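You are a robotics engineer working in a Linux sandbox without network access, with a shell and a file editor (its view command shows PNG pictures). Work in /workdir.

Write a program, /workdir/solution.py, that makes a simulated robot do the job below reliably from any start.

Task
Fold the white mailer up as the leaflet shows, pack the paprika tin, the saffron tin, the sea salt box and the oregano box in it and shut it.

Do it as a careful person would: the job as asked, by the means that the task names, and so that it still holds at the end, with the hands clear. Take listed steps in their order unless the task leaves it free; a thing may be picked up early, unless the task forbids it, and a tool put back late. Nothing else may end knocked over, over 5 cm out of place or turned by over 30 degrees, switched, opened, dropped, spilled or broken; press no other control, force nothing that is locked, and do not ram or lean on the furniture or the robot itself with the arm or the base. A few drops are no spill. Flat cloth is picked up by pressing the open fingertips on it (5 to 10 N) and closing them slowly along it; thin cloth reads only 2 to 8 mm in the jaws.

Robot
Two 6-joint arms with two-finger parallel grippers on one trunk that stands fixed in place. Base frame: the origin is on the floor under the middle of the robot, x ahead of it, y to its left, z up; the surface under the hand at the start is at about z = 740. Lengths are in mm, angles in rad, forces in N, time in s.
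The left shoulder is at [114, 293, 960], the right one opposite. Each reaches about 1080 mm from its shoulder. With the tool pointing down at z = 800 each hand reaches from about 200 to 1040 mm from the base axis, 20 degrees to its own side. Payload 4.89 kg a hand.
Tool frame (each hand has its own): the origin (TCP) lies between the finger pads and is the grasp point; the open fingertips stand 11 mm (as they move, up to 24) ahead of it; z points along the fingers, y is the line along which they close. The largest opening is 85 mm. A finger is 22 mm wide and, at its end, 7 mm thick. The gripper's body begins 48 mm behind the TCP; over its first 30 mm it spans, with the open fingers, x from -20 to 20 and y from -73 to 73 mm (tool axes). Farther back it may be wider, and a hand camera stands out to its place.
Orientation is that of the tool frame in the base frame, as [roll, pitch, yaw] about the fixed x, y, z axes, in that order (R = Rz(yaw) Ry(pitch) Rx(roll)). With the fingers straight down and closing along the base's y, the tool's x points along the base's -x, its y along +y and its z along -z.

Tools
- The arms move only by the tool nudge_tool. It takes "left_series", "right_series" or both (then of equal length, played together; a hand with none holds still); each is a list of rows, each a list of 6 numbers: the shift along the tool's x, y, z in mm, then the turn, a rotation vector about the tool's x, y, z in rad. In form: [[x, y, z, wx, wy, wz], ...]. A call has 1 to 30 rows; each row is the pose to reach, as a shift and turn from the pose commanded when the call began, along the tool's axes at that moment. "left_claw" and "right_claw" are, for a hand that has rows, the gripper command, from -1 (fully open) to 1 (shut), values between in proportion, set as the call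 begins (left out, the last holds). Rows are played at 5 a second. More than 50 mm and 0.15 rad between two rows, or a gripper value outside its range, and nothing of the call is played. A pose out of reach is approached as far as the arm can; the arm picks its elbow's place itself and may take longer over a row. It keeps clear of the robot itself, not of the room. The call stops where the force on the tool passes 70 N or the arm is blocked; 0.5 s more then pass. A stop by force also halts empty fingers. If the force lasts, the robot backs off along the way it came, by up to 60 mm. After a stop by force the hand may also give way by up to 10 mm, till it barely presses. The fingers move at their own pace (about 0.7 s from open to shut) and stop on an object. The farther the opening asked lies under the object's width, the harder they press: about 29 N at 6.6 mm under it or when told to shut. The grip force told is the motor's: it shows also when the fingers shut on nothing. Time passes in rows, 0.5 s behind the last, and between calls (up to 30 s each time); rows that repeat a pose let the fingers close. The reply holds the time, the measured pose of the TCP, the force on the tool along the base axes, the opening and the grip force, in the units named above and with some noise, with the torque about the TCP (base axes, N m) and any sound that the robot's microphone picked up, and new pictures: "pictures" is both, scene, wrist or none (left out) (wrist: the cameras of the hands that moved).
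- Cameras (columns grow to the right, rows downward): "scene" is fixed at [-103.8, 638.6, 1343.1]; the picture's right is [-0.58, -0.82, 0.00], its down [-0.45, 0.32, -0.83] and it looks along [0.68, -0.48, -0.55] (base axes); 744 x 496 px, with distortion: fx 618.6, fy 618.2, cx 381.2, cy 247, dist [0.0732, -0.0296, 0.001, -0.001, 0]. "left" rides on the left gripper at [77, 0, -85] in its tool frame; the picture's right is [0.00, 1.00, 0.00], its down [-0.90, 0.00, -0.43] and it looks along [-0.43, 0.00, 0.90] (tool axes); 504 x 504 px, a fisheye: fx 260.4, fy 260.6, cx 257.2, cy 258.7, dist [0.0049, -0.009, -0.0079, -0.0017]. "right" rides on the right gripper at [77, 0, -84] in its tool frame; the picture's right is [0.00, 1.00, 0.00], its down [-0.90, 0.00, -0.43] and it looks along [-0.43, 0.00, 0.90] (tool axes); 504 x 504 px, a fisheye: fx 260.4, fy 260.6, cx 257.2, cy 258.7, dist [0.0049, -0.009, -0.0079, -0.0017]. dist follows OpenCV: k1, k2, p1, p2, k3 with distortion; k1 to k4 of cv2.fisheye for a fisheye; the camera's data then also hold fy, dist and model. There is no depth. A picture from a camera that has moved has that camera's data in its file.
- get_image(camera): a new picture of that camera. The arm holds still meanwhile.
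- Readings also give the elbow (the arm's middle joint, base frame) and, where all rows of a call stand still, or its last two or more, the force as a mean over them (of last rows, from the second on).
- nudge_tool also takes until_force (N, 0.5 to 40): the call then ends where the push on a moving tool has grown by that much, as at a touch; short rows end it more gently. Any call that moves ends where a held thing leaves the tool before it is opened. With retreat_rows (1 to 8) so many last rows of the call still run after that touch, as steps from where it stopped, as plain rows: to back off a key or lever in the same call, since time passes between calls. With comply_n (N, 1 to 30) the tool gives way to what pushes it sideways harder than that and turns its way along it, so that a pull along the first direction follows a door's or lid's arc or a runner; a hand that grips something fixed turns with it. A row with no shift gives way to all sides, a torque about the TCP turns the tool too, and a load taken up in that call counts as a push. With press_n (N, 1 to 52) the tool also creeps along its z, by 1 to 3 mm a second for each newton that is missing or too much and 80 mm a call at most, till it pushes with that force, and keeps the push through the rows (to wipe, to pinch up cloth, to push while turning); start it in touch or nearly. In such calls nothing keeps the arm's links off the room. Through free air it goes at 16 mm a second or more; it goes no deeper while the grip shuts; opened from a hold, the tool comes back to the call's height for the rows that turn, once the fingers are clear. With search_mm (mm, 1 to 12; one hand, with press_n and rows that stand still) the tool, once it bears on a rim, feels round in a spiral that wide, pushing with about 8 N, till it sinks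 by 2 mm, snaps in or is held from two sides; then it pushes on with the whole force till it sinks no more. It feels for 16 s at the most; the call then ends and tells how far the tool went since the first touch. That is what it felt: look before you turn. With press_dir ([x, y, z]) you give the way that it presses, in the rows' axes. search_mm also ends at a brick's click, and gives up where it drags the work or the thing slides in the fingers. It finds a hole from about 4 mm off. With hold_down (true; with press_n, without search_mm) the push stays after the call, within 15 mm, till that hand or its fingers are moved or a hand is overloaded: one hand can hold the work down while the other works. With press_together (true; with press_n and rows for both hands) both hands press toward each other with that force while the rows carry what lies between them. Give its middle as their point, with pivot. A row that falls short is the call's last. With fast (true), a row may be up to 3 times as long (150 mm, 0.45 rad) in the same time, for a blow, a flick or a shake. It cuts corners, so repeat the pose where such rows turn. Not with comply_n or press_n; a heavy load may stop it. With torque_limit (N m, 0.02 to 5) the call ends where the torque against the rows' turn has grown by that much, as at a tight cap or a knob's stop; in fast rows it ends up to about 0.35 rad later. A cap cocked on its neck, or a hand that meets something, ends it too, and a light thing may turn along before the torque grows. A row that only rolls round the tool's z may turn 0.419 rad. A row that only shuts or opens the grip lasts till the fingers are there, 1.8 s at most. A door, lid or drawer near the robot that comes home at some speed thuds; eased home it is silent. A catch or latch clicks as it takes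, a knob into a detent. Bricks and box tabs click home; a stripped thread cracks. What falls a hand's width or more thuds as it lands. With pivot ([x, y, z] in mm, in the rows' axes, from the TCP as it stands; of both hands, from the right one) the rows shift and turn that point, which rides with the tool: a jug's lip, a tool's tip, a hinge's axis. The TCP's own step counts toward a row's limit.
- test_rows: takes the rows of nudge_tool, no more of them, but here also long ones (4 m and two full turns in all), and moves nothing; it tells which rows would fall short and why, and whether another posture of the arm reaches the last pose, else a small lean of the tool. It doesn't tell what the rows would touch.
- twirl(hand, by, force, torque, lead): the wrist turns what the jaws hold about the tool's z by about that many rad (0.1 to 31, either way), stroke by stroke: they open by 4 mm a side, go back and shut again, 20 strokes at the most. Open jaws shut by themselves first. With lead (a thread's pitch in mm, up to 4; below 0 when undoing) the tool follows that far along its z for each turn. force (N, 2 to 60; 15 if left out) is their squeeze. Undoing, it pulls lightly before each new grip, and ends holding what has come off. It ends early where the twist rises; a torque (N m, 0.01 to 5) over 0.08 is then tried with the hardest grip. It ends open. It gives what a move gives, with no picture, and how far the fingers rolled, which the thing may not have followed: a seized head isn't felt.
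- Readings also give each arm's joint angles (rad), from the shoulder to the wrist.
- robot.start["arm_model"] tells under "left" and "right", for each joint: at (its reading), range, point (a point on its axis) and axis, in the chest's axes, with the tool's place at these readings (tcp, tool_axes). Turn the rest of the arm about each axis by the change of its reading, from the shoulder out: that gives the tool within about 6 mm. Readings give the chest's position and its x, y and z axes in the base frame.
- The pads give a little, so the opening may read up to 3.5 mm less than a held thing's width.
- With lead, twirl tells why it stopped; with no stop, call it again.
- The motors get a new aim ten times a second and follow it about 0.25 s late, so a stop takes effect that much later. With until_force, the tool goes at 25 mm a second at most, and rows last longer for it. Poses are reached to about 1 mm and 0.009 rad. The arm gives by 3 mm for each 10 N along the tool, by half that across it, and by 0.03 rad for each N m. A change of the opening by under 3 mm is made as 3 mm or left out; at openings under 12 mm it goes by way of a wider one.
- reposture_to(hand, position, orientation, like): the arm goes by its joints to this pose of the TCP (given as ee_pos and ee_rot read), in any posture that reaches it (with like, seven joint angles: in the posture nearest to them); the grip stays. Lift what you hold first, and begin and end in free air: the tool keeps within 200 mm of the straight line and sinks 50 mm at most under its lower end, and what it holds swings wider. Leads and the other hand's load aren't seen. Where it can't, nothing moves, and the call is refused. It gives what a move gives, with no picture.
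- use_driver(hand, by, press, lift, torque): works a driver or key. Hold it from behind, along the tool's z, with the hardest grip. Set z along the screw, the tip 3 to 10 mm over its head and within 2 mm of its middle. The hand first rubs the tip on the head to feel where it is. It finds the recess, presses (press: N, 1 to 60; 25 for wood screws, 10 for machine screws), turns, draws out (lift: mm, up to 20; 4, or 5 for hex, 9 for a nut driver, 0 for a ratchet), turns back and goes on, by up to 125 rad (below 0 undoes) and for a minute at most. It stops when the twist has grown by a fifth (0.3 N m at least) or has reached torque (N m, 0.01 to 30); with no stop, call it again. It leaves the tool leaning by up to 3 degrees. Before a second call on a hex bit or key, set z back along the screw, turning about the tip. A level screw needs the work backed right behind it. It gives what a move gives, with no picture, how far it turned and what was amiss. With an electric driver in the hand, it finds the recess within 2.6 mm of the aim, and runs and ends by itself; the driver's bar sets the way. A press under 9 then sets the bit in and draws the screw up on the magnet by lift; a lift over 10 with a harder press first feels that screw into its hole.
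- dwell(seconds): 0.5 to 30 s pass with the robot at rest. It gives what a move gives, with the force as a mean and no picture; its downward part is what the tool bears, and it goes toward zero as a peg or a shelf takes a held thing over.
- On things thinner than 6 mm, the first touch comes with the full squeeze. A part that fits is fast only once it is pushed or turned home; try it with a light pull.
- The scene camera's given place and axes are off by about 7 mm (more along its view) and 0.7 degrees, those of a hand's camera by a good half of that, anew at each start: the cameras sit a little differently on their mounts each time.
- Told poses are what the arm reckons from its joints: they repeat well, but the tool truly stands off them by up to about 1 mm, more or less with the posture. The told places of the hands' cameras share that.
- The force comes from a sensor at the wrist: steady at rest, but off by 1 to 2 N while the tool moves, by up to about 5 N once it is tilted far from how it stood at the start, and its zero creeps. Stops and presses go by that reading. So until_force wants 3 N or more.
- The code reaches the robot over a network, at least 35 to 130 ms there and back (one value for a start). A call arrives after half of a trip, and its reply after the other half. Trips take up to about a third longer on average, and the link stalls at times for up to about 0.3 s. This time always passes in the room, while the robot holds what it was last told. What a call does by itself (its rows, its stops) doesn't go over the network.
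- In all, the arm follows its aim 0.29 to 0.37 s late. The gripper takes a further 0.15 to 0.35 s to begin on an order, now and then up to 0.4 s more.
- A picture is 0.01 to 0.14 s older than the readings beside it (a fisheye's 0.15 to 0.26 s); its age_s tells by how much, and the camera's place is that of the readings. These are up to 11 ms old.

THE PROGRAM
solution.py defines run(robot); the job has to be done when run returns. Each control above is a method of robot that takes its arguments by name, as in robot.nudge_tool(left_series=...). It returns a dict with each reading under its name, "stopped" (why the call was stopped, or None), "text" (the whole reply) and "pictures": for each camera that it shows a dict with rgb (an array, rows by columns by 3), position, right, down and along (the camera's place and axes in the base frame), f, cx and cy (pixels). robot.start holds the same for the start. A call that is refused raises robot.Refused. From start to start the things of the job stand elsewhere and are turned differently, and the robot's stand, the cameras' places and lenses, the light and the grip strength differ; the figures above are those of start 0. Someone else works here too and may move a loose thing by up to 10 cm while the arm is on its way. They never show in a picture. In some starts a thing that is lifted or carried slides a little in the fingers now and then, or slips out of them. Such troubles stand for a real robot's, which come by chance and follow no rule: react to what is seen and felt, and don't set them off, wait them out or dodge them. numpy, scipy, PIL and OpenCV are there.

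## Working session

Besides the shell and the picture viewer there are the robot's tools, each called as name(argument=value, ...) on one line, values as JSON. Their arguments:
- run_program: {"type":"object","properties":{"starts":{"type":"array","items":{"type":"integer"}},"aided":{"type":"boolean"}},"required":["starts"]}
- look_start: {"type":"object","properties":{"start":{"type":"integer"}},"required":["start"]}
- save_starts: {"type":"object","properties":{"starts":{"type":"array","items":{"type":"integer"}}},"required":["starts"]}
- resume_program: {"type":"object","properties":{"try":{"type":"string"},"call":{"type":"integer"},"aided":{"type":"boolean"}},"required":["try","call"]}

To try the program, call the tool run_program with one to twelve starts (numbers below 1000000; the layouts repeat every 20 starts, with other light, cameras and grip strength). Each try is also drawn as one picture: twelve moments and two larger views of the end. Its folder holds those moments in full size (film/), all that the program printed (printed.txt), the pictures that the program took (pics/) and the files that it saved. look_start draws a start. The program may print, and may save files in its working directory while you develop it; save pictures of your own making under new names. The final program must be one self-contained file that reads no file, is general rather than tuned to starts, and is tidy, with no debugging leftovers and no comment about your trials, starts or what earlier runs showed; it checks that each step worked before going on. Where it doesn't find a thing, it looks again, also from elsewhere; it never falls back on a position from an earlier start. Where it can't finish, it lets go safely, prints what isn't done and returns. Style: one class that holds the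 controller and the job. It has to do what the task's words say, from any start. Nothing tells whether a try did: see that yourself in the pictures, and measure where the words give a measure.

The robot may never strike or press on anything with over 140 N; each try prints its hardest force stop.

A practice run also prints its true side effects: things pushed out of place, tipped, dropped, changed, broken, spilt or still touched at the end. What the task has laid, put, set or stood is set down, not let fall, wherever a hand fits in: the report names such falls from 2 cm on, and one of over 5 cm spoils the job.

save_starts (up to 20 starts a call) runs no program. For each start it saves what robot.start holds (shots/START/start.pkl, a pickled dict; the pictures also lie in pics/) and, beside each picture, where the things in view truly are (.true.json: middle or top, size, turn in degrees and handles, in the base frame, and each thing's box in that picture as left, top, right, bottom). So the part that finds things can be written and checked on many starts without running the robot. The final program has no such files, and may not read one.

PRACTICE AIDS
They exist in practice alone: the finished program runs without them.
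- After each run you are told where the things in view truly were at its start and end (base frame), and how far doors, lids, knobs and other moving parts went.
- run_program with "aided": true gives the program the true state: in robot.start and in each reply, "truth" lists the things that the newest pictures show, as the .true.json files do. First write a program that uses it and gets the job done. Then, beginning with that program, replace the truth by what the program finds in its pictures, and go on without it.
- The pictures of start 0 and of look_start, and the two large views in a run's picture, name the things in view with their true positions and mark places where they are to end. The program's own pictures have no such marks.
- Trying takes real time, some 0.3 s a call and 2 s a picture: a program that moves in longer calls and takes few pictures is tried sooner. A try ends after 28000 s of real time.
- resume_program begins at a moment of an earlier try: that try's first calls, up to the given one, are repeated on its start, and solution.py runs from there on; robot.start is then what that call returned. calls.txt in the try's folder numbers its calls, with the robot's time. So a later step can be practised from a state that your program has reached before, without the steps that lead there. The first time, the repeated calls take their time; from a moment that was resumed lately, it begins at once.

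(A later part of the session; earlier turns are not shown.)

```bash
cd /workdir && cat src/c_see.py src/d_survey.py
```

```text
    # ------------------------------------------------------------------ cameras

    def snap(self, hand):
        """A picture from a hand's camera, with what is needed to measure in it."""
        picture = self.robot.get_image(camera=NAME[hand])['pictures'][NAME[hand]]
        rgb = np.asarray(picture['rgb'], np.float32)
        view = {
            'hand': hand, 'rgb': rgb, 'light': cv2.GaussianBlur(rgb @ PALE, (0, 0), 0.6),
            'position': self.from_base(picture['position'], True),
            'axes': np.column_stack([self.from_base(picture[k]) for k in ('right', 'down', 'along')]),
            'f': vec(picture['f'], picture.get('fy', picture['f'])), 'centre': vec(picture['cx'], picture['cy']),
            'dist': vec(*picture.get('dist', [0] * 4)),
        }
        view['clear'] = self.clear_pixels(view)
        return view

    def camera(self, view):
        mount = self.mount[view['hand']]
        return view['position'] + view['axes'] @ mount[3:], view['axes'] @ Rotation.from_rotvec(mount[:3]).as_matrix()

    def project(self, view, points):
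        position, rot = self.camera(view)
        local = (points - position) @ rot
        radius = np.hypot(local[..., 0], local[..., 1]) + 1e-9
        angle = np.arctan2(radius, local[..., 2])
        scale = angle * np.polyval(np.r_[view['dist'][::-1], 1], np.minimum(angle, 1.2) ** 2) / radius
        return view['centre'] + view['f'] * local[..., :2] * scale[..., None]

    def clear_pixels(self, view):
        """Marks the pixels inside the lens's circle that no gripper covers."""
        rows, columns = view['light'].shape
        clear = np.zeros((rows, columns), np.uint8)
        cv2.circle(clear, (columns // 2, rows // 2), rows // 2 - 10, 1, -1)
        position = self.camera(view)[0]
        for hand in HANDS:
            tcp, tool = self.measured(hand)
            balls = list(zip(*hand_balls(tcp + tool[:, 2] * finger_reach(self.opening(hand)), tool, self.opening(hand))))
            for middle, radius in balls[:13] if hand == view['hand'] else balls:
                size = view['f'][0] * np.arcsin(min(1, radius / np.linalg.norm(middle - position)))
                cv2.circle(clear, tuple(int(k) for k in self.project(view, middle)), int(size * 1.05) + 3, 0, -1)
        return clear

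    @staticmethod
    def sample(image, pixels):
        return map_coordinates(image, [pixels[..., 1], pixels[..., 0]], order=1)

    def from_above(self, view, grid, height):
        """The picture laid on a level grid, and where it is clear."""
        pixels = self.project(view, np.dstack([grid, np.full(grid.shape[:2], height)])).astype(np.float32)
        return cv2.remap(view['rgb'], pixels, None, cv2.INTER_LINEAR), cv2.remap(view['clear'], pixels, None, cv2.INTER_NEAREST) > 0

    @staticmethod
    def aim(target, distance, bearing, slant):
        """The pose from which a hand's camera sees the target beside the fingers. Bearing 0 is from the front."""
        tool = turn(UP, bearing) @ down(0, 0, 8 - slant)
        camera = vec(*target) + distance * turn(UP, bearing) @ vec(0, -sin(slant), cos(slant))
        return camera + tool @ (-77, 0, 109), tool

    # ------------------------------------------------------------------ measuring the mailer

    @staticmethod
    def first_hit(placed, origin, rays):
        """For each ray: the number of the panel whose white face it meets first, or -1 for a cut edge or nothing."""
        nearest, seen = np.full(len(rays), np.inf), np.full(len(rays), -1)
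        for number, ((rot, shift), (normals, offsets, white)) in enumerate(zip(placed.values(), PLANES)):
            rate = rays @ rot @ normals.T + 1e-12
            reach = (offsets - normals @ ((origin - shift) @ rot)) / rate
            entries = np.where(rate < 0, reach, -np.inf)
            entry = entries.max(1)
            hit = (entry > 0) & (entry < np.where(rate > 0, reach, np.inf).min(1)) & (entry < nearest)
            nearest[hit] = entry[hit]
            seen[hit] = np.where(white[entries.argmax(1)[hit]], number, -1)
        return seen

    def rims(self, view, box, angles):
        """Points where this view should show white board against a cut edge or the table.

        Gives their panels' numbers, their places in the flat blank, their pixels and the way to the dark side.
        """
        placed = fold(angles)
        origin = from_table(box, self.camera(view)[0])
        upper_face = np.array([(origin - shift) @ rot[:, 2] > CARD / 2 for rot, shift in placed.values()])
        numbers, flat = RIM_PANEL, RIM_POINT + np.outer(upper_face[RIM_PANEL], UP * CARD)
        points = place_rims(angles, numbers, flat)
        along = place_rims(angles, numbers, flat + RIM_ALONG) - points
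        rays = unit(points - origin)
        across = unit(np.cross(rays, along)) / view['f'][0]
        near, far, near_back, far_back = (self.first_hit(placed, origin, rays + k * across) for k in (0.5, 1.5, -0.5, -1.5))
        outward = (near < 0) & (far < 0) & (near_back == numbers) & (far_back == numbers)
        inward = (near == numbers) & (far == numbers) & (near_back < 0) & (far_back < 0)
        pixels = self.project(view, to_table(box, points))
        tangent = unit(self.project(view, to_table(box, points + along * 0.1)) - pixels)
        normal = tangent[:, ::-1] * (1, -1)
        beside = self.project(view, to_table(box, origin + (rays + across) * 100)) - pixels
        normal *= (np.sign((normal * beside).sum(1)) * np.where(outward, 1, -1))[:, None]
        keep = (outward | inward) & (self.sample(view['clear'], pixels) > 0)
        return numbers[keep], flat[keep], pixels[keep], normal[keep]

    def find_edges(self, view, pixels, normal, reach):
        """The best step from light to dark along each normal: its offset in pixels, and whether there is one."""
        offsets = np.arange(-reach - 0.75, reach + 0.8, 0.25)
        light = self.sample(view['light'], pixels[:, None] + normal[:, None] * offsets[:, None])
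        fall = (light[:, :-6] - light[:, 6:]) / (self.white[view['hand']] @ PALE)
        offsets = offsets[3:-3]
        peaks = np.zeros_like(fall)
        peaks[:, 1:-1] = fall[:, 1:-1] * ((fall[:, 1:-1] >= fall[:, :-2]) & (fall[:, 1:-1] >= fall[:, 2:]))
        best = (peaks * (1 - 0.5 * (offsets / reach) ** 2)).argmax(1)
        return offsets[best], peaks[np.arange(len(best)), best] > 0.06

    def fit(self, views, free=(), reaches=(8, 5, 3, 2), calibrate=False):
        """Fits the box pose, the free creases and, if asked, the cameras' mounts to the edges in the views."""
        free = list(free)
        start = np.r_[self.box, [self.angles[n] for n in free]]
        spread = np.r_[10, 10, 5, [10] * len(free)]
        if calibrate:
            start = np.r_[start, np.zeros(12)]
            spread = np.r_[spread, [0.006, 0.006, 0.006, 3, 3, 3] * 2]

        def adopt(x):
            x = start + x * spread
            self.box = x[:3]
            self.angles.update(zip(free, x[3:]))
            if calibrate:
                self.mount = {LEFT: x[-12:-6], RIGHT: x[-6:]}

        def misses(x):
            adopt(x)
            result = [x]
            for view, numbers, flat, target, normal in matches:
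                points = to_table(self.box, place_rims(self.angles, numbers, flat))
                result.append(((self.project(view, points) - target) * normal).sum(1))
            return np.concatenate(result)

        x, bounds = np.zeros(len(start)), np.full(len(start), np.inf)
        bounds[3:3 + len(free)] = 1.2
        if calibrate:
            x[-12:] = np.r_[self.mount[LEFT], self.mount[RIGHT]] / spread[-12:]
        for reach in reaches:
            matches = []
            for view in views:
                numbers, flat, pixels, normal = self.rims(view, self.box, self.angles)
                offset, found = self.find_edges(view, pixels, normal, reach)
                target = pixels + normal * offset[:, None]
                matches.append((view, numbers[found], flat[found], target[found], normal[found]))
            x = least_squares(misses, x, bounds=(-bounds, bounds), loss='cauchy', f_scale=reach / 3, max_nfev=15, xtol=1e-4).x
            adopt(x)

    def support(self, views, angles, slack=1.0):
        """For each panel: how many of its rim points lie on an edge in the views, and how many should."""
        hits, totals = np.zeros(len(PANELS)), np.zeros(len(PANELS))
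        for view in views:
            numbers, _, pixels, normal = self.rims(view, self.box, angles)
            offset, found = self.find_edges(view, pixels, normal, slack + 1)
            np.add.at(hits, numbers, found & (abs(offset) <= slack))
            np.add.at(totals, numbers, 1)
        return hits, totals

    def agreement(self, views):
        hits, totals = self.support(views, self.angles)
        return hits.sum() / max(totals.sum(), 60)

    def choose(self, views, cases):
        """Adopts the case (crease: angle) that the views bear out best."""
        def merit(case):
            hits, totals = self.support(views, {**self.angles, **case}, 2.0)
            return hits.sum() - 0.5 * totals.sum()
        self.angles.update(max(cases, key=merit))

    def search_box(self, views, radius, swing):
        """Moves the box pose to where its rims have the most contrast, for a mailer that has been pushed."""
        shifts = np.arange(-radius, radius + 1, 5.0)
        shifts = np.stack(np.meshgrid(shifts, shifts, [0.0]), -1).reshape(-1, 1, 3)
        spins = np.arange(-swing, swing + 1, 4.0)
        contrast = np.zeros((len(spins), len(shifts)))
        for view in views:
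            numbers, flat, _, normal = (x[::3] for x in self.rims(view, self.box, self.angles))
            light = np.minimum(view['light'] / (self.white[view['hand']] @ PALE), 0.55)
            for i, spin in enumerate(spins):
                pixels = self.project(view, to_table(self.box + UP * spin, place_rims(self.angles, numbers, flat)) + shifts)
                step = self.sample(light, pixels - 3.5 * normal) - self.sample(light, pixels + 3.5 * normal)
                contrast[i] += (step * self.sample(view['clear'], pixels)).sum(1)
        i, k = np.unravel_index(contrast.argmax(), contrast.shape)
        self.box = self.box + shifts[k, 0] + UP * spins[i]

    def measure(self, views, scans=None, cases=()):
        """Measures the mailer and tells whether it was seen.

        Cases are shapes that it may have instead of the expected one; scans (crease: range) name creases that may be anywhere.
        """
        box, angles, results = self.box, self.angles, []
        for radius, swing in ((0, 0), (30, 12), (110, 32)):
            self.box, self.angles = box.copy(), dict(angles)
            if radius:
                self.search_box(views, radius, swing)
            if cases:
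                self.choose(views, [{}, *cases])
            if scans:
                self.fit(views, reaches=(6, 3))
                for name, (low, high) in scans.items():
                    self.choose(views, [{}] + [{name: a} for a in range(low, high + 1, 4)])
            self.fit(views, [name for name in PANELS if name in self.loose])
            results.append((self.agreement(views), self.box, self.angles))
            if results[-1][0] > 0.55:
                break
        quality, self.box, self.angles = max(results, key=lambda result: result[0])
        if quality < 0.42:
            self.box, self.angles = box, angles
        return quality >= 0.42

    def look(self, hands, expect=None, scans=None, cases=()):
        """Takes the hands to where they see the whole mailer, and measures it; from elsewhere too, if that fails."""
        self.angles.update(expect or {})
        self.loose.update(scans or {})
        for distance, bearing, slant in ((300, 65, 40), (380, 45, 35), (380, 90, 45)):
            self.play({s: self.aim((0, 0, 20), distance, s * bearing, slant) for s in hands}, 0, rest=3)
            if self.measure([self.snap(s) for s in HANDS], scans, cases):
                return
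        raise Trouble('the mailer was lost from sight')

    def glance(self, hand):
        """Measures the mailer anew if a hand that stands by sees that it has been moved."""
        box = self.box
        moved = not self.measure([self.snap(hand)]) or abs(self.box - box).max() > 5
        if moved:
            self.look([hand])
        else:
            self.box = box

    def stand_by(self, hand):
        """Takes a hand out of the other one's way, with its camera on the mailer."""
        self.move(hand, self.aim((0, 0, 20), 420, hand * 75, 48), 0, rest=2)

    def find_flat_blank(self, views):
        """Matches the flat blank's outline, at every turn, against the views laid on the table."""
        layers = []
        for view in views:
            rgb, clear = self.from_above(view, MAP, CARD)
            layers.append(np.where(clear, np.clip(rgb[..., 2] / np.percentile(rgb[clear, 2], 97) * 4 - 2.2, -1, 1), np.nan))
        seen = ~np.isnan(layers).all(0)
        white = np.zeros(seen.shape, np.float32)
        white[seen] = np.nanmedian(np.array(layers)[:, seen], 0)
        half, best = 72, (0.0, None)
        white = cv2.copyMakeBorder(white, *[half] * 4, cv2.BORDER_CONSTANT, value=0)
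        for spin in range(-180, 180, 3):
            shape = self.blank_mask(vec(0, 0, spin), -half * MAP_STEP, (2 * half + 1,) * 2)
            ring = cv2.dilate(shape, np.ones((11, 11))) - shape
            score = cv2.matchTemplate(white, (shape / shape.sum() - ring / ring.sum()).astype(np.float32), cv2.TM_CCORR) / 2
            if score.max() > best[0]:
                best = score.max(), vec(*MAP[np.unravel_index(score.argmax(), score.shape)], spin)
        return best[1] if best[0] > 0.45 else None

    @staticmethod
    def blank_mask(box, corner=MAP[0, 0], shape=MAP.shape[:2]):
        mask = np.zeros(shape, np.uint8)
        for _, _, _, outline in PANELS.values():
            cells = (to_table(box, np.c_[outline, np.zeros(len(outline))])[:, :2] - corner) / MAP_STEP
            cv2.fillConvexPoly(mask, np.round(cells[:, ::-1] * 16).astype(np.int32), 1, shift=4)
        return mask

    # ------------------------------------------------------------------ survey

    def overview(self, u, v, lean):
        """Both cameras' views of the table from high above."""
        self.play({s: (vec(s * u, v, 300), down(0, 0, lean)) for s in HANDS}, 0, frame=TABLE, rest=3)
        return [self.snap(s) for s in HANDS]

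    def survey(self):
        """Finds the blank, and calibrates the cameras on its outline."""
        views = self.overview(260, 640, -25) + self.overview(260, 480, 0)
        box = self.find_flat_blank(views)
        for place in ((120, 600, 0), (420, 600, 0)):
            if box is None:
                views += self.overview(*place)
                box = self.find_flat_blank(views)
        if box is None:
            raise Trouble('the blank was not found')
        self.box = box
        middle = to_table(box, BALANCE)
        for distance, bearing, slant, aside in ((330, 15, 25, 130), (340, 50, 38, 20), (270, 95, 15, 130), (330, 90, 45, 0)):
            self.play({s: self.aim(middle + (s * aside, 0, 0), distance, s * bearing, slant) for s in HANDS}, frame=TABLE, rest=3)
            views += [self.snap(s) for s in HANDS]
        for s in HANDS:
            shots = [self.from_above(view, MAP, CARD) for view in views if view['hand'] == s]
            self.white[s] = np.median(np.vstack([rgb[clear & (self.blank_mask(box) > 0)] for rgb, clear in shots]), 0)
        self.fit(views, reaches=(12, 8, 5, 3, 2), calibrate=True)
        if self.agreement(views) < 0.75:
            raise Trouble('the cameras could not be calibrated on the blank')
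        self.map_table(views)
        self.things = self.spot(views)

    def map_table(self, views):
        """Maps the table top by its wood's colour, and the leaflet as the large white thing on it."""
        layers = []
        for view in views:
            rgb, clear = self.from_above(view, MAP, 0)
            position = self.camera(view)[0]
            clear &= np.linalg.norm(MAP - position[:2], axis=-1) < 2 * position[2]
            layers.append(np.ma.masked_array(rgb / self.white[view['hand']], ~np.dstack([clear] * 3)))
        usual, darkest = np.ma.median(np.ma.stack(layers), 0).filled(0), np.ma.stack(layers).min(0).filled(0)
        to_blank = distance_to(self.blank_mask(self.box) > 0)
        redness = (usual[..., 0] - usual[..., 1]) / (usual[..., 0] + usual[..., 1] + 1e-6)
        beside = (to_blank > 10) & (to_blank < 50)
        wood = (abs(redness / np.median(redness[beside]) - 1.1) < 0.45) & (usual[..., 0] > 0.55 * np.median(usual[beside, 0]))
        wood = cv2.morphologyEx(wood.astype(np.uint8), cv2.MORPH_OPEN, np.ones((3, 3)))
        wide = np.vstack([hull for hull in blobs(wood) if cv2.contourArea(hull) > 1000])
        table = cv2.fillConvexPoly(np.zeros_like(wood), cv2.convexHull(wide), 1) > 0
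        self.on_table = distance_to(~np.pad(table[1:-1, 1:-1], 1))
        white = table & (darkest[..., 2] > 0.45) & (to_blank > 6)
        leaflet = np.zeros_like(wood)
        for hull in blobs(cv2.morphologyEx(white.astype(np.uint8), cv2.MORPH_CLOSE, np.ones((3, 3)))):
            if cv2.contourArea(hull) > 400:
                cv2.fillConvexPoly(leaflet, hull, 1)
        self.to_leaflet = distance_to(leaflet > 0)

    # ------------------------------------------------------------------ the four things

    def colours(self, view, grid, height):
        """For each thing, where the view shows its colour. Glare adds white, which these differences leave out."""
        rgb, clear = self.from_above(view, grid, height)
        r, g, b = np.moveaxis(rgb / self.white[view['hand']], -1, 0)
        masks = {
            'paprika tin': (r - g) - 2 * abs(g - b) > 0.1 + 0.12 * g,
            'saffron tin': (g - b - 0.8 * abs(r - g) > 0.1) & (r > g),
            'sea salt box': (b - g > 0.06) & (g - r > 0.02) & (b - r > 0.25 * b),
            'oregano box': np.minimum(g - r, g - b) > 0.03 + 0.04 * g,
        }
        return {name: mask & clear for name, mask in masks.items()}

    def spot(self, views, around=None, level=0.0):
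        """The things that lie at this level: their footprints are what their outlines at top and bottom share."""
        if around is None:
            step, corner, shape = 2.0, MAP[0, 0], np.array(MAP.shape[:2]) * 2
        else:
            step, corner, shape = 1.0, around[:2] - 150, (300, 300)
        grid = corner + step * np.moveaxis(np.indices(shape), 0, -1)
        joiner = cv2.getStructuringElement(cv2.MORPH_ELLIPSE, (int(9 / step) | 1,) * 2)
        best = {}
        for view in views:
            bottom, top = self.colours(view, grid, level), self.colours(view, grid, level + 18)
            for name, (length, width, *_) in THINGS.items():
                shared = np.ones(shape, bool)
                for mask in (bottom[name], top[name]):
                    filled = np.zeros(shape, np.uint8)
                    for hull in blobs(cv2.morphologyEx(mask.astype(np.uint8), cv2.MORPH_CLOSE, joiner))[:4]:
                        cv2.fillConvexPoly(filled, hull, 1)
                    shared &= filled > 0
                for hull in blobs(shared)[:4]:
                    a, b, c, _ = cv2.boxPoints(cv2.minAreaRect(hull))[:, ::-1] * step + corner
                    short, long = sorted((b - a, c - b), key=np.linalg.norm)
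                    misfit = np.hypot(np.linalg.norm(long) - length, np.linalg.norm(short) - width)
                    misfit += np.linalg.norm(self.camera(view)[0][:2] - (a + c) / 2) / 80
                    if misfit < best.get(name, (14,))[0] and self.on_table[cell((a + c) / 2)] > 0:
                        best[name] = misfit, np.r_[(a + c) / 2, wrap(np.degrees(np.arctan2(-long[0], long[1])), 180)]
        return {name: place for name, (_, place) in best.items()}
```

```bash
cd /workdir && cat src/e_things.py
```

```text
    def find(self, name):
        """Looks over the whole table for a thing that is not where it was last seen."""
        for place in ((260, 540, 0), (400, 440, 0), (260, 680, -10), (110, 480, 0)):
            found = self.spot(self.overview(*place))
            self.things.update({k: v for k, v in found.items() if k not in self.packed})
            if name in found:
                return
        raise Trouble(f'the {name} was not found')

    def hand_for(self, name):
        return RIGHT if self.things[name][0] > self.box[0] else LEFT

    def hand_fits(self, tip, tool, width):
        """Whether a hand at this pose in the table frame is clear of the leaflet and of the mailer's raised panels."""
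        middles, radii = hand_balls(tip, tool, width)
        rims = to_table(self.box, place_rims(self.angles, RIM_PANEL, RIM_POINT))
        gaps = np.linalg.norm(rims[rims[:, 2] > 10, None] - middles, axis=-1) - radii
        return (gaps > 0).all() and (self.to_leaflet[cell(middles)] + 0.4 * middles[:, 2] > radii).all()

    def free_grip(self, name, lengthwise=True):
        """A spin, the side between the fingers and an opening that leave all else alone, or None."""
        place = self.things[name]
        length, width = THINGS[name][:2]
        others = [(other, THINGS[k][1::-1]) for k, other in self.things.items() if k != name and k not in self.packed]
        grips = [(wrap(place[2] + a), length if a % 180 else width) for a in range(0, 360, 90 if lengthwise else 180)]
        for spin, side in sorted(grips, key=lambda grip: abs(grip[0]) + 100 * (grip[1] == length)):
            for opening in (side + 18, side + 9):
                if (all(self.hand_fits(vec(*place[:2], z), down(spin), opening) for z in (GRIP_HEIGHT, 62, 120))
                        and not any(overlap((*place[:2], spin), (opening + 32, 27), *other) for other in others)):
                    return spin, side, opening
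        return None

    def pick(self, hand, name, lengthwise=True):
        """Looks at a thing from just above it, takes it and lifts it clear of the others. Tells whether it holds it."""
        for _ in range(4):
            place, grip = self.things[name], self.free_grip(name, lengthwise)
            if grip is None:
                return False
            spin, side, opening = grip
            tip, tool = self.pose(hand, TABLE)
            way = [(vec(*place[:2], 62), down(spin))]
            if np.linalg.norm(tip[:2] - place[:2]) > 40:
                way[:0] = [(vec(*tip[:2], max(tip[2], 190)), tool), (vec(*place[:2], 190), down(spin))]
            self.move(hand, way, 75, frame=TABLE, rest=3)
            seen = self.spot([self.snap(hand)], place).get(name)
            if seen is None:
                self.move(hand, (vec(*place[:2], 230), down(spin)), frame=TABLE)
                self.find(name)
                return False
            self.things[name] = seen
            if np.linalg.norm(seen[:2] - place[:2]) < 10 and abs(wrap(seen[2] - place[2], 180)) < 12:
                break
        else:
            return False
        tool = down(spin + wrap(seen[2] - place[2], 180))
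        self.move(hand, (vec(*seen[:2], 45), tool), opening, frame=TABLE, rest=3)
        if not self.move(hand, (vec(*seen[:2], GRIP_HEIGHT), tool), frame=TABLE, step=5, until_force=10):
            self.grip(hand, side - 8, rest=5)
            self.laden = hand
            if abs(self.opening(hand) - side + 1.5) < 4 and self.carry(hand, [(vec(*seen[:2], GRIP_HEIGHT + 25), tool)], TABLE, 8):
                return True
        self.let_go(hand, opening)
        return False

    def carry(self, hand, way, frame=None, step=22):
        """Tells whether the thing is still in the fingers at the end of the way."""
        before = self.opening(hand)
        return not self.move(hand, way, frame=frame, step=step, carrying=True) and self.opening(hand) > before - 3

    def set_down(self, hand, side, depth):
        """Lowers the thing till it rests, and lets go of it."""
        self.shift(hand, -UP * depth, step=2.5, until_force=4, carrying=True)
        self.let_go(hand, side + 6)

    def let_go(self, hand, opening):
        self.grip(hand, opening)
        self.laden = None
        tip, tool = self.pose(hand)
        self.move(hand, (vec(*tip[:2], max(tip[2], 75)), tool), step=15)

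    def park(self, name, keep_out):
        """Sets a thing down at the nearest free place outside the mapped area."""
        hand = self.hand_for(name)
        self.stand_by(-hand)
        if not self.pick(hand, name):
            return
        free = (distance_to(keep_out) > 48) & (self.on_table > 60) & (self.to_leaflet > 90)
        free &= (hand * MAP[..., 0] > 100) & (abs(MAP[..., 0]) < 540) & (MAP[..., 1] > 300) & (MAP[..., 1] < 800)
        for other, place in self.things.items():
            if other != name and other not in self.packed:
                free &= np.linalg.norm(MAP - place[:2], axis=-1) > 105
        here = self.things[name][:2]
        goal = MAP[free][np.linalg.norm(MAP[free] - here, axis=-1).argmin()] if free.any() else here
        side = self.width[hand] + 8
        spin = 0 if side == THINGS[name][1] else hand * 90
        if self.carry(hand, [(vec(*goal, GRIP_HEIGHT + z), down(spin)) for z in (25, 10)], TABLE):
            self.things[name] = vec(*goal, 0)
            self.set_down(hand, side, 16)
        else:
            self.let_go(hand, side + 6)
            self.find(name)

    # ------------------------------------------------------------------ making room

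    def clearance(self, box):
        """How far the flat blank at this pose is from the leaflet."""
        return self.to_leaflet[cell(to_table(box, RIM_POINT))].min()

    def work_place(self):
        """Square before the robot, clear of the leaflet, with table under the fingers at the front wall's edge."""
        def merit(v):
            box = vec(0, v, 0)
            return min(self.clearance(box), self.on_table[cell(to_table(box, (0, -105, 0)))], 26) - abs(v - 520) / 100
        return vec(0, max(np.arange(340, 700, MAP_STEP), key=merit), 0)

    def plan_slide(self, goal):
        """Poses that lead the blank to the goal, drawn back from the leaflet where it would swing into it."""
        start, end = to_table(self.box, BALANCE), to_table(goal, BALANCE)
        count = int(max(np.linalg.norm(end - start) / 15, abs(self.box[2]) / 5)) + 2
        path = []
        for k in np.linspace(0, 1, count + 1)[1:]:
            spin = self.box[2] * (1 - k)
            box = np.r_[(start + (end - start) * k - turn(UP, spin) @ BALANCE)[:2], spin]
            while self.clearance(box) < min(18, self.clearance(goal)):
                box[1] -= 2
            path.append(box)
        return [self.box] + path

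    def slide(self, path):
        """Presses a fingertip of each hand on the blank and carries it along the path."""
        middle = (path[0][2] + path[-1][2]) / 2
        back = turn(UP, -middle)

        def at(s, box, z):
            return to_table(box, BALANCE + back @ (s * 75, 0, z)), turn(UP, box[2]) @ back @ down(s * 60, s * 12)

        for z in (120, 14):
            self.play({s: at(s, path[0], z) for s in HANDS}, 0, frame=TABLE)
        depth = {}
        for s in HANDS:
            self.lower(s, 16)
            depth[s] = self.pose(s)[0][2] - 1.5
        self.play({s: [at(s, box, depth[s]) for box in path] for s in HANDS}, frame=TABLE, step=8, rest=2)
        self.play({s: at(s, path[-1], 50) for s in HANDS}, frame=TABLE, step=10)
        self.box = path[-1]

    @staticmethod
    def around_tray(box):
        """The part of the table where the open mailer would be in a hand's way."""
        return patch(np.r_[to_table(box, (0, 70, 0))[:2], box[2]], 215, 150)

    def work_area(self, path):
        """The part of the table that the blank sweeps on this path, and that the hands need for folding at its end."""
        swept = np.any([self.blank_mask(box) for box in path], 0)
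        final = distance_to(self.blank_mask(path[-1]) > 0) < 40
        return (distance_to(swept) < 16) | final | patch(path[-1], 305, 50) | self.around_tray(path[-1])

    def make_room(self):
        """Moves the things out of the way and slides the blank to the work place."""
        goal = self.work_place()
        for _ in range(12):
            for name in THINGS:
                if name not in self.things:
                    self.find(name)
            miss = abs(self.box - goal)
            placed = miss[0] < 20 and miss[1] < 6 and miss[2] < 3
            path = [self.box] if placed else self.plan_slide(goal)
            area = self.work_area(path)
            in_the_way = [name for name, place in self.things.items()
                          if (patch(place, THINGS[name][1] / 2, THINGS[name][0] / 2) & area).any()]
            for name in sorted(in_the_way, key=lambda name: -abs(self.things[name][0])):
                self.park(name, area)
            if not in_the_way:
                if placed:
                    return
                strokes = int(abs(self.box[2]) / 76) + 1
                self.slide(path[:(len(path) - 1) // strokes + 1])
            views = self.overview(250, self.box[1] + 70, 0)
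            self.things.update(self.spot(views))
            if not self.measure(views):
                self.look(HANDS)
        raise Trouble('the blank could not be brought to a clear place')
```

```bash
cd /workdir && cat src/f_fold.py
```

```text
    # ------------------------------------------------------------------ folding the tray

    def prise(self, hand, pivot, out, length, preload, angle):
        """Presses a fingertip against the cut edge of a flat panel and lifts the edge by friction."""
        pivot, out = vec(*pivot, 0), vec(*out, 0)
        tool = down(np.degrees(np.arctan2(out[0], -out[1])))
        beside = pivot + out * (length + 17)
        self.move(hand, [(beside + UP * z, tool) for z in (110, 40, 5)], 0, rest=2)
        idle = self.force(hand)
        if not self.lower(hand, 9, force=3, step=0.7):
            raise Trouble('no table was felt beside the mailer')
        start, lead = self.pose(hand)[0] - out * 6 - UP * 0.3, preload * 0.3
        self.move(hand, [(start + out * 5, tool), (start - out * lead, tool)], step=3, rest=2)
        for _ in range(5):
            missing = preload - (self.force(hand) - idle) @ out
            if -2.5 < missing < 1.5:
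                break
            more = np.clip(missing * 0.35, -3, 3)
            lead += more
            self.shift(hand, -out * more, step=2, rest=2)
        crept = (self.tip(hand) - start) @ out
        hinge = start + out * (crept - length)

        def at(a):
            radius = length - lead - crept - preload / 10 * min(1, a / 20)      # makes up for what the blank gives
            return hinge + out * (radius * cos(a) + CARD / 2 * sin(a)) + UP * radius * sin(a), tool

        rises = np.r_[1, 2.5, 4.5, 7, 10, np.arange(14, np.radians(angle) * length, 6)]
        self.move(hand, [at(a) for a in np.r_[np.degrees(rises / length), angle]], rest=2)
        self.move(hand, (hinge + out * (length + 8) + UP * length * 0.6, tool), step=6)
        self.nudge_box(*out[:2] * crept)

    def push_over(self, hand, pivot, out, length, angle, twice=False):
        """Gets a fingertip under a lifted panel and folds it well past upright, so that it springs back to standing."""
        pivot, out = vec(*pivot, 0.5), vec(*out, 0)
        tool = down(np.degrees(np.arctan2(out[0], -out[1])))

        def at(a):
            if a > 90:
                return pivot + out * (11 + (length - 11) * cos(a) + CARD / 2 * sin(a)) + UP * ((length - 11) * sin(a) - CARD * cos(a)), tool
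            radius = length - np.interp(a, (50, 85), (2, 0))
            return pivot + out * (11 + radius * cos(a) + CARD / 2 * sin(a)) + UP * max(0, radius * sin(a) - 11), tool

        beside = pivot + out * (length + 15)
        height = max(self.pose(hand)[0][2], 30)
        self.move(hand, [(beside + UP * height, tool), (beside + UP * 3, tool)] + [at(a) for a in steps(12, angle, 6)], 0,
                  rest=20 if twice else 2)
        if twice:
            self.move(hand, [at(a) for a in np.r_[steps(angle, 95, 6), steps(95, angle, 6)]], rest=20)
        way = [at(a) for a in steps(angle, 0.58 * angle - 15, 6)]
        self.move(hand, way + [(way[-1][0] + out * 8 + UP * 70, tool)])

    def stand_up(self, name, pivot, out, length, preload, angle, enough, twice=False):
        for harder in (1, 1.2, 1.4, 1.2):
            if self.angles[name] < 15:
                self.prise(RIGHT, pivot, out, length, preload * harder, 50)
            self.push_over(RIGHT, pivot, out, length, angle, twice)
            self.look([RIGHT], {name: 0.58 * angle}, {name: (0, 92)})
            if self.angles[name] > enough:
                return
        raise Trouble(f'a panel would not stand up: {name}')

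    def fold_front(self):
        self.stand_by(RIGHT)
        self.hold(LEFT, (-5, 14, 6), down(0, -20, 20), 40)
        self.stand_up('front', (12, -51.5), (0, -1), 53.2, 20, 135, 66, twice=True)

    def crank_back(self):
        """Pinches the back wall's raised ear and turns the wall up by it."""
        ear = ('back ear', RIGHT)
        wall0, ear0 = self.angles['back'], self.angles[ear]
        tool = axes((-cos(40), -sin(40), 0), UP)

        def at(wall, back=0):
            swing = np.interp(wall, (20, 90, 135), (ear0, 0, -12)) if wall0 < 20 else np.interp(wall, (wall0, 135), (ear0, -12))
            return on_panel(ear, {'back': wall, ear: swing}, vec(106, 76, CARD / 2) - tool[:, 2] * back, tool)

        self.move(RIGHT, [at(wall0, 120), at(wall0, 50)], 22)
        self.move(RIGHT, at(wall0), step=12)
        self.grip(RIGHT, 0, rest=5)
        self.move(RIGHT, [at(a) for a in steps(wall0, 134, 6)], rest=20)
        self.move(RIGHT, [at(a) for a in np.r_[steps(134, 95, 6), steps(95, 134, 6)]], rest=20)
        self.move(RIGHT, [at(a) for a in steps(134, 82, 6)])
        self.grip(RIGHT, 22)
        self.move(RIGHT, [at(82, 60), at(82, 130)])

    def fold_back(self):
        ear = ('back ear', RIGHT)
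        for _ in range(3):
            if self.angles['back'] < 20 and self.angles[ear] < 50:
                self.stand_up(ear, (85, 72), (1, 0), 47.6, 8, 130, 50)
            self.release(LEFT)
            self.hold(LEFT, (-15, -28, 4), down(0, -10, 0), 30)
            self.crank_back()
            self.look([RIGHT], {'back': 73, 'lid': -29, ear: 8}, {'back': (0, 90), 'lid': (-50, 2), ear: (0, 72)})
            if self.angles['back'] > 60:
                return
        raise Trouble('the back wall would not stand up')

    def turn_ear(self, s, wall):
        """Pushes an ear in and far past square, so that it springs back to about square."""
        name, side, rest = (wall + ' ear', s), 1 if wall == 'back' else -1, self.angles[wall]

        def at(a, gap=0):
            tool = down(0, s * np.interp(a, (0, 150), (45, 25)), np.interp(a, (20, 110), (0, -18 * (side > 0))))
            spot = s * np.interp(a, (0, 80, 152), (119, 111, 126)), side * np.interp(a, (0, 80), (71, 67)), 0
            point, panel = on_panel(name, {wall: np.interp(a, (0, 60), (rest, 86)), name: a}, spot)
            away = -panel[:, 2]
            return point + away * (gap + 11 * abs(away @ tool[:, 0]) + 7 * abs(away @ tool[:, 1])), tool

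        point, tool = at(0, 14)
        self.move(s, [(point + offset, tool) for offset in ((s * 55, -side * 20, 110), (s * 45, 0, 60), (s * 25, 0, 0), (0, 0, 0))], 0)
        self.move(s, [at(a) for a in np.linspace(0, 152, 16)], rest=8)
        way = [at(a, 8) for a in range(142, 69, -10)]
        self.move(s, way + [(way[-1][0] + (s * 35, 0, 50), way[-1][1])])

    def fold_ears(self, s):
        walls = ['back', 'front']
        for _ in range(3):
            for wall in walls:
                self.turn_ear(s, wall)
            ears = [(wall + ' ear', s) for wall in walls]
            self.look([s], dict.fromkeys(ears, 79), dict.fromkeys(ears, (0, 100)))
            walls = [wall for wall in walls if self.angles[wall + ' ear', s] < 62]
            if not walls:
                return
        raise Trouble(f'the {NAME[s]} ears would not stay in')

    @staticmethod
    def jaws(s, u, z, lean, width):
        """The pose of open jaws at a side wall that puts the outer finger's tip at (u, z)."""
        return vec(s * (u - width / 2 * cos(lean)), 0, z + width / 2 * sin(lean)), down(0, s * lean)

    def lift_side(self, s):
        """Lifts the end of a side strip, gets a finger under it and creases it so that it stays half up."""
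        outer, top, inner = ('outer', s), ('top', s), ('inner', s)

        def at(a):
            return self.jaws(s, 88.3 + 97.5 * cos(a), CARD / 2 + 97.5 * sin(a), 50, 44)

        def end_height():
            return on_panel(inner, self.angles, (s * 199.6, 0, 0))[0][2]

        for preload in (11, 13, 15, 9, 13):
            if end_height() < 7.5:
                self.prise(s, (s * 144.6, 0), (s, 0), 57.7, preload, 45)
                self.shift(s, (s * 10, 0, 60))
                self.look([s], {inner: 10, top: 3}, {inner: (0, 28)})
            if end_height() >= 7.5:
                self.move(s, [self.jaws(s, u, z, 50, 44) for u, z in ((230, 130), (222, 40), (212, 6.5))], 44)
                self.move(s, self.jaws(s, 186, 6.5, 50, 44), step=5)
                self.move(s, [at(a) for a in steps(0, 100, 6)], rest=8)
                self.move(s, [at(a) for a in steps(100, 55, 10)] + [self.jaws(s, 215, z, 50, 44) for z in (90, 150)])
                self.look([s], {outer: 43, top: 1, inner: 15}, {outer: (0, 60)})
                if self.angles[outer] > 30:
                    self.loose.discard(inner)
                    return
        raise Trouble(f'the {NAME[s]} side would not lift')

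    def draw_walls(self):
        """Squeezes the left ears together, which pulls front and back wall upright, and holds the box down by them."""
        tool = down(-90)
        for _ in range(3):
            self.move(LEFT, [(vec(-110, 0, 140), tool), (vec(-90, 0, 90), tool), (vec(-90, 0, 63), tool)], 60, rest=2)
            if self.lower(LEFT, 16, step=1):
                for width in (50, 40, 30):
                    self.press(LEFT, 7, rest=3)
                    self.move(LEFT, (vec(-90, 0, self.pose(LEFT)[0][2] - 3.5), tool), width, rest=3)
                self.press(LEFT, 16, hold_down=True)
                self.shift(LEFT, UP * 4.5, 37, rest=4)
                self.look([RIGHT], {'front': 89, 'back': 89}, {'front': (66, 94), 'back': (66, 94), ('outer', LEFT): (8, 50)})
                if all(85.5 < self.angles[wall] < 94 for wall in ('front', 'back')):
                    return
            self.grip(LEFT, 60)
            self.release(LEFT, 60)
            self.look(HANDS, {'front': 75, 'back': 71}, {'front': (60, 90), 'back': (60, 90)})
        raise Trouble('front and back wall could not be drawn upright')

    def roll_side(self, s):
        """Raises the outer wall against the ears, rolls the inner wall over them and squeezes its tab to the slot."""
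        def at(a, width):
            radius = np.interp(a, (40, 90), (92, 87))
            return self.jaws(s, 91.3 + radius * cos(a) + width / 2, radius * sin(a) - 1.65 - width * 0.866, 60, width)

        point, tool = at(21, 28)
        self.move(s, [(point + offset, tool) for offset in ((s * 40, 0, 140), (s * 40, 0, 0), (0, 0, 0))], 28)
        self.move(s, [at(a, 28) for a in steps(21, 60, 7)])
        self.move(s, [at(a, 44) for a in steps(60, 90, 7)], 44)
        self.move(s, [self.jaws(s, 90.3, 46, lean, 44) for lean in (60, 45)], step=6)
        for width in (36, 28):
            self.move(s, self.jaws(s, 90.3, 46, 45, width), width, rest=3)
        self.move(s, [self.jaws(s, 90.3, z, lean, 28) for z, lean in ((46, 30), (44, 15), (40, 5), (33, 0))], step=4)
        self.move(s, [self.jaws(s, 90.3, z, 0, 34) for z in (25, 6)], 34, step=4, rest=2)
        for _ in range(8):
            width = self.opening(s)
            if width < 11:
                break
            self.move(s, self.jaws(s, 90, 6, 0, max(9.5, width - 5)), max(0, width - 7), rest=3)
        self.grip(s, 14, rest=5)
        self.grip(s, 25)
        self.move(s, (vec(s * 85, 0, 72), down()), step=15)

    def seat_side(self, s):
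        """Presses the wall's top down, which takes its tab home."""
        self.grip(s, 0, rest=3)
        self.move(s, (vec(s * 82, 0, 62), down()))
        if self.lower(s, 12, step=1):
            self.press(s, 15)
        self.release(s, 60)

    def hold_floor(self, hand, force=30):
        self.hold(hand, (hand * 35, -4, 6), down(hand * 90, hand * 18), force)

    def stand_aside(self, hand):
        self.release(hand, 60)
        self.stand_by(hand)

    def fold_sides(self):
        self.release(LEFT)
        for s in (RIGHT, LEFT):
            self.hold_floor(-s)
            self.fold_ears(s)
            self.lift_side(s)
            self.stand_aside(-s)

    def lock_side(self, s):
        outer, ears = ('outer', s), [('front ear', s), ('back ear', s)]
        locked = {outer: 89.5, ('top', s): 94.5, ('inner', s): 84.6, **dict.fromkeys(ears + ['front', 'back'], 89.4)}
        before = {name: self.angles[name] for name in locked}
        sprung = [{**before, outer: a, ('top', s): top, ('inner', s): inner}
                  for top, inner in ((57, 30), (57, 50), (1, 15)) for a in range(10, 70, 5)]
        for _ in range(3):
            if s == RIGHT:
                self.look([LEFT])
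                self.draw_walls()
            else:
                self.hold_floor(RIGHT, 25)
            self.roll_side(s)
            self.seat_side(s)
            self.stand_aside(-s)
            self.look([s], locked, cases=sprung)
            if self.angles[outer] > 82:
                self.angles.update(locked)
                self.loose -= set(locked)
                return
        raise Trouble(f'the {NAME[s]} side wall would not lock')

    def lock_sides(self):
        self.lock_side(RIGHT)
        self.lock_side(LEFT)
```

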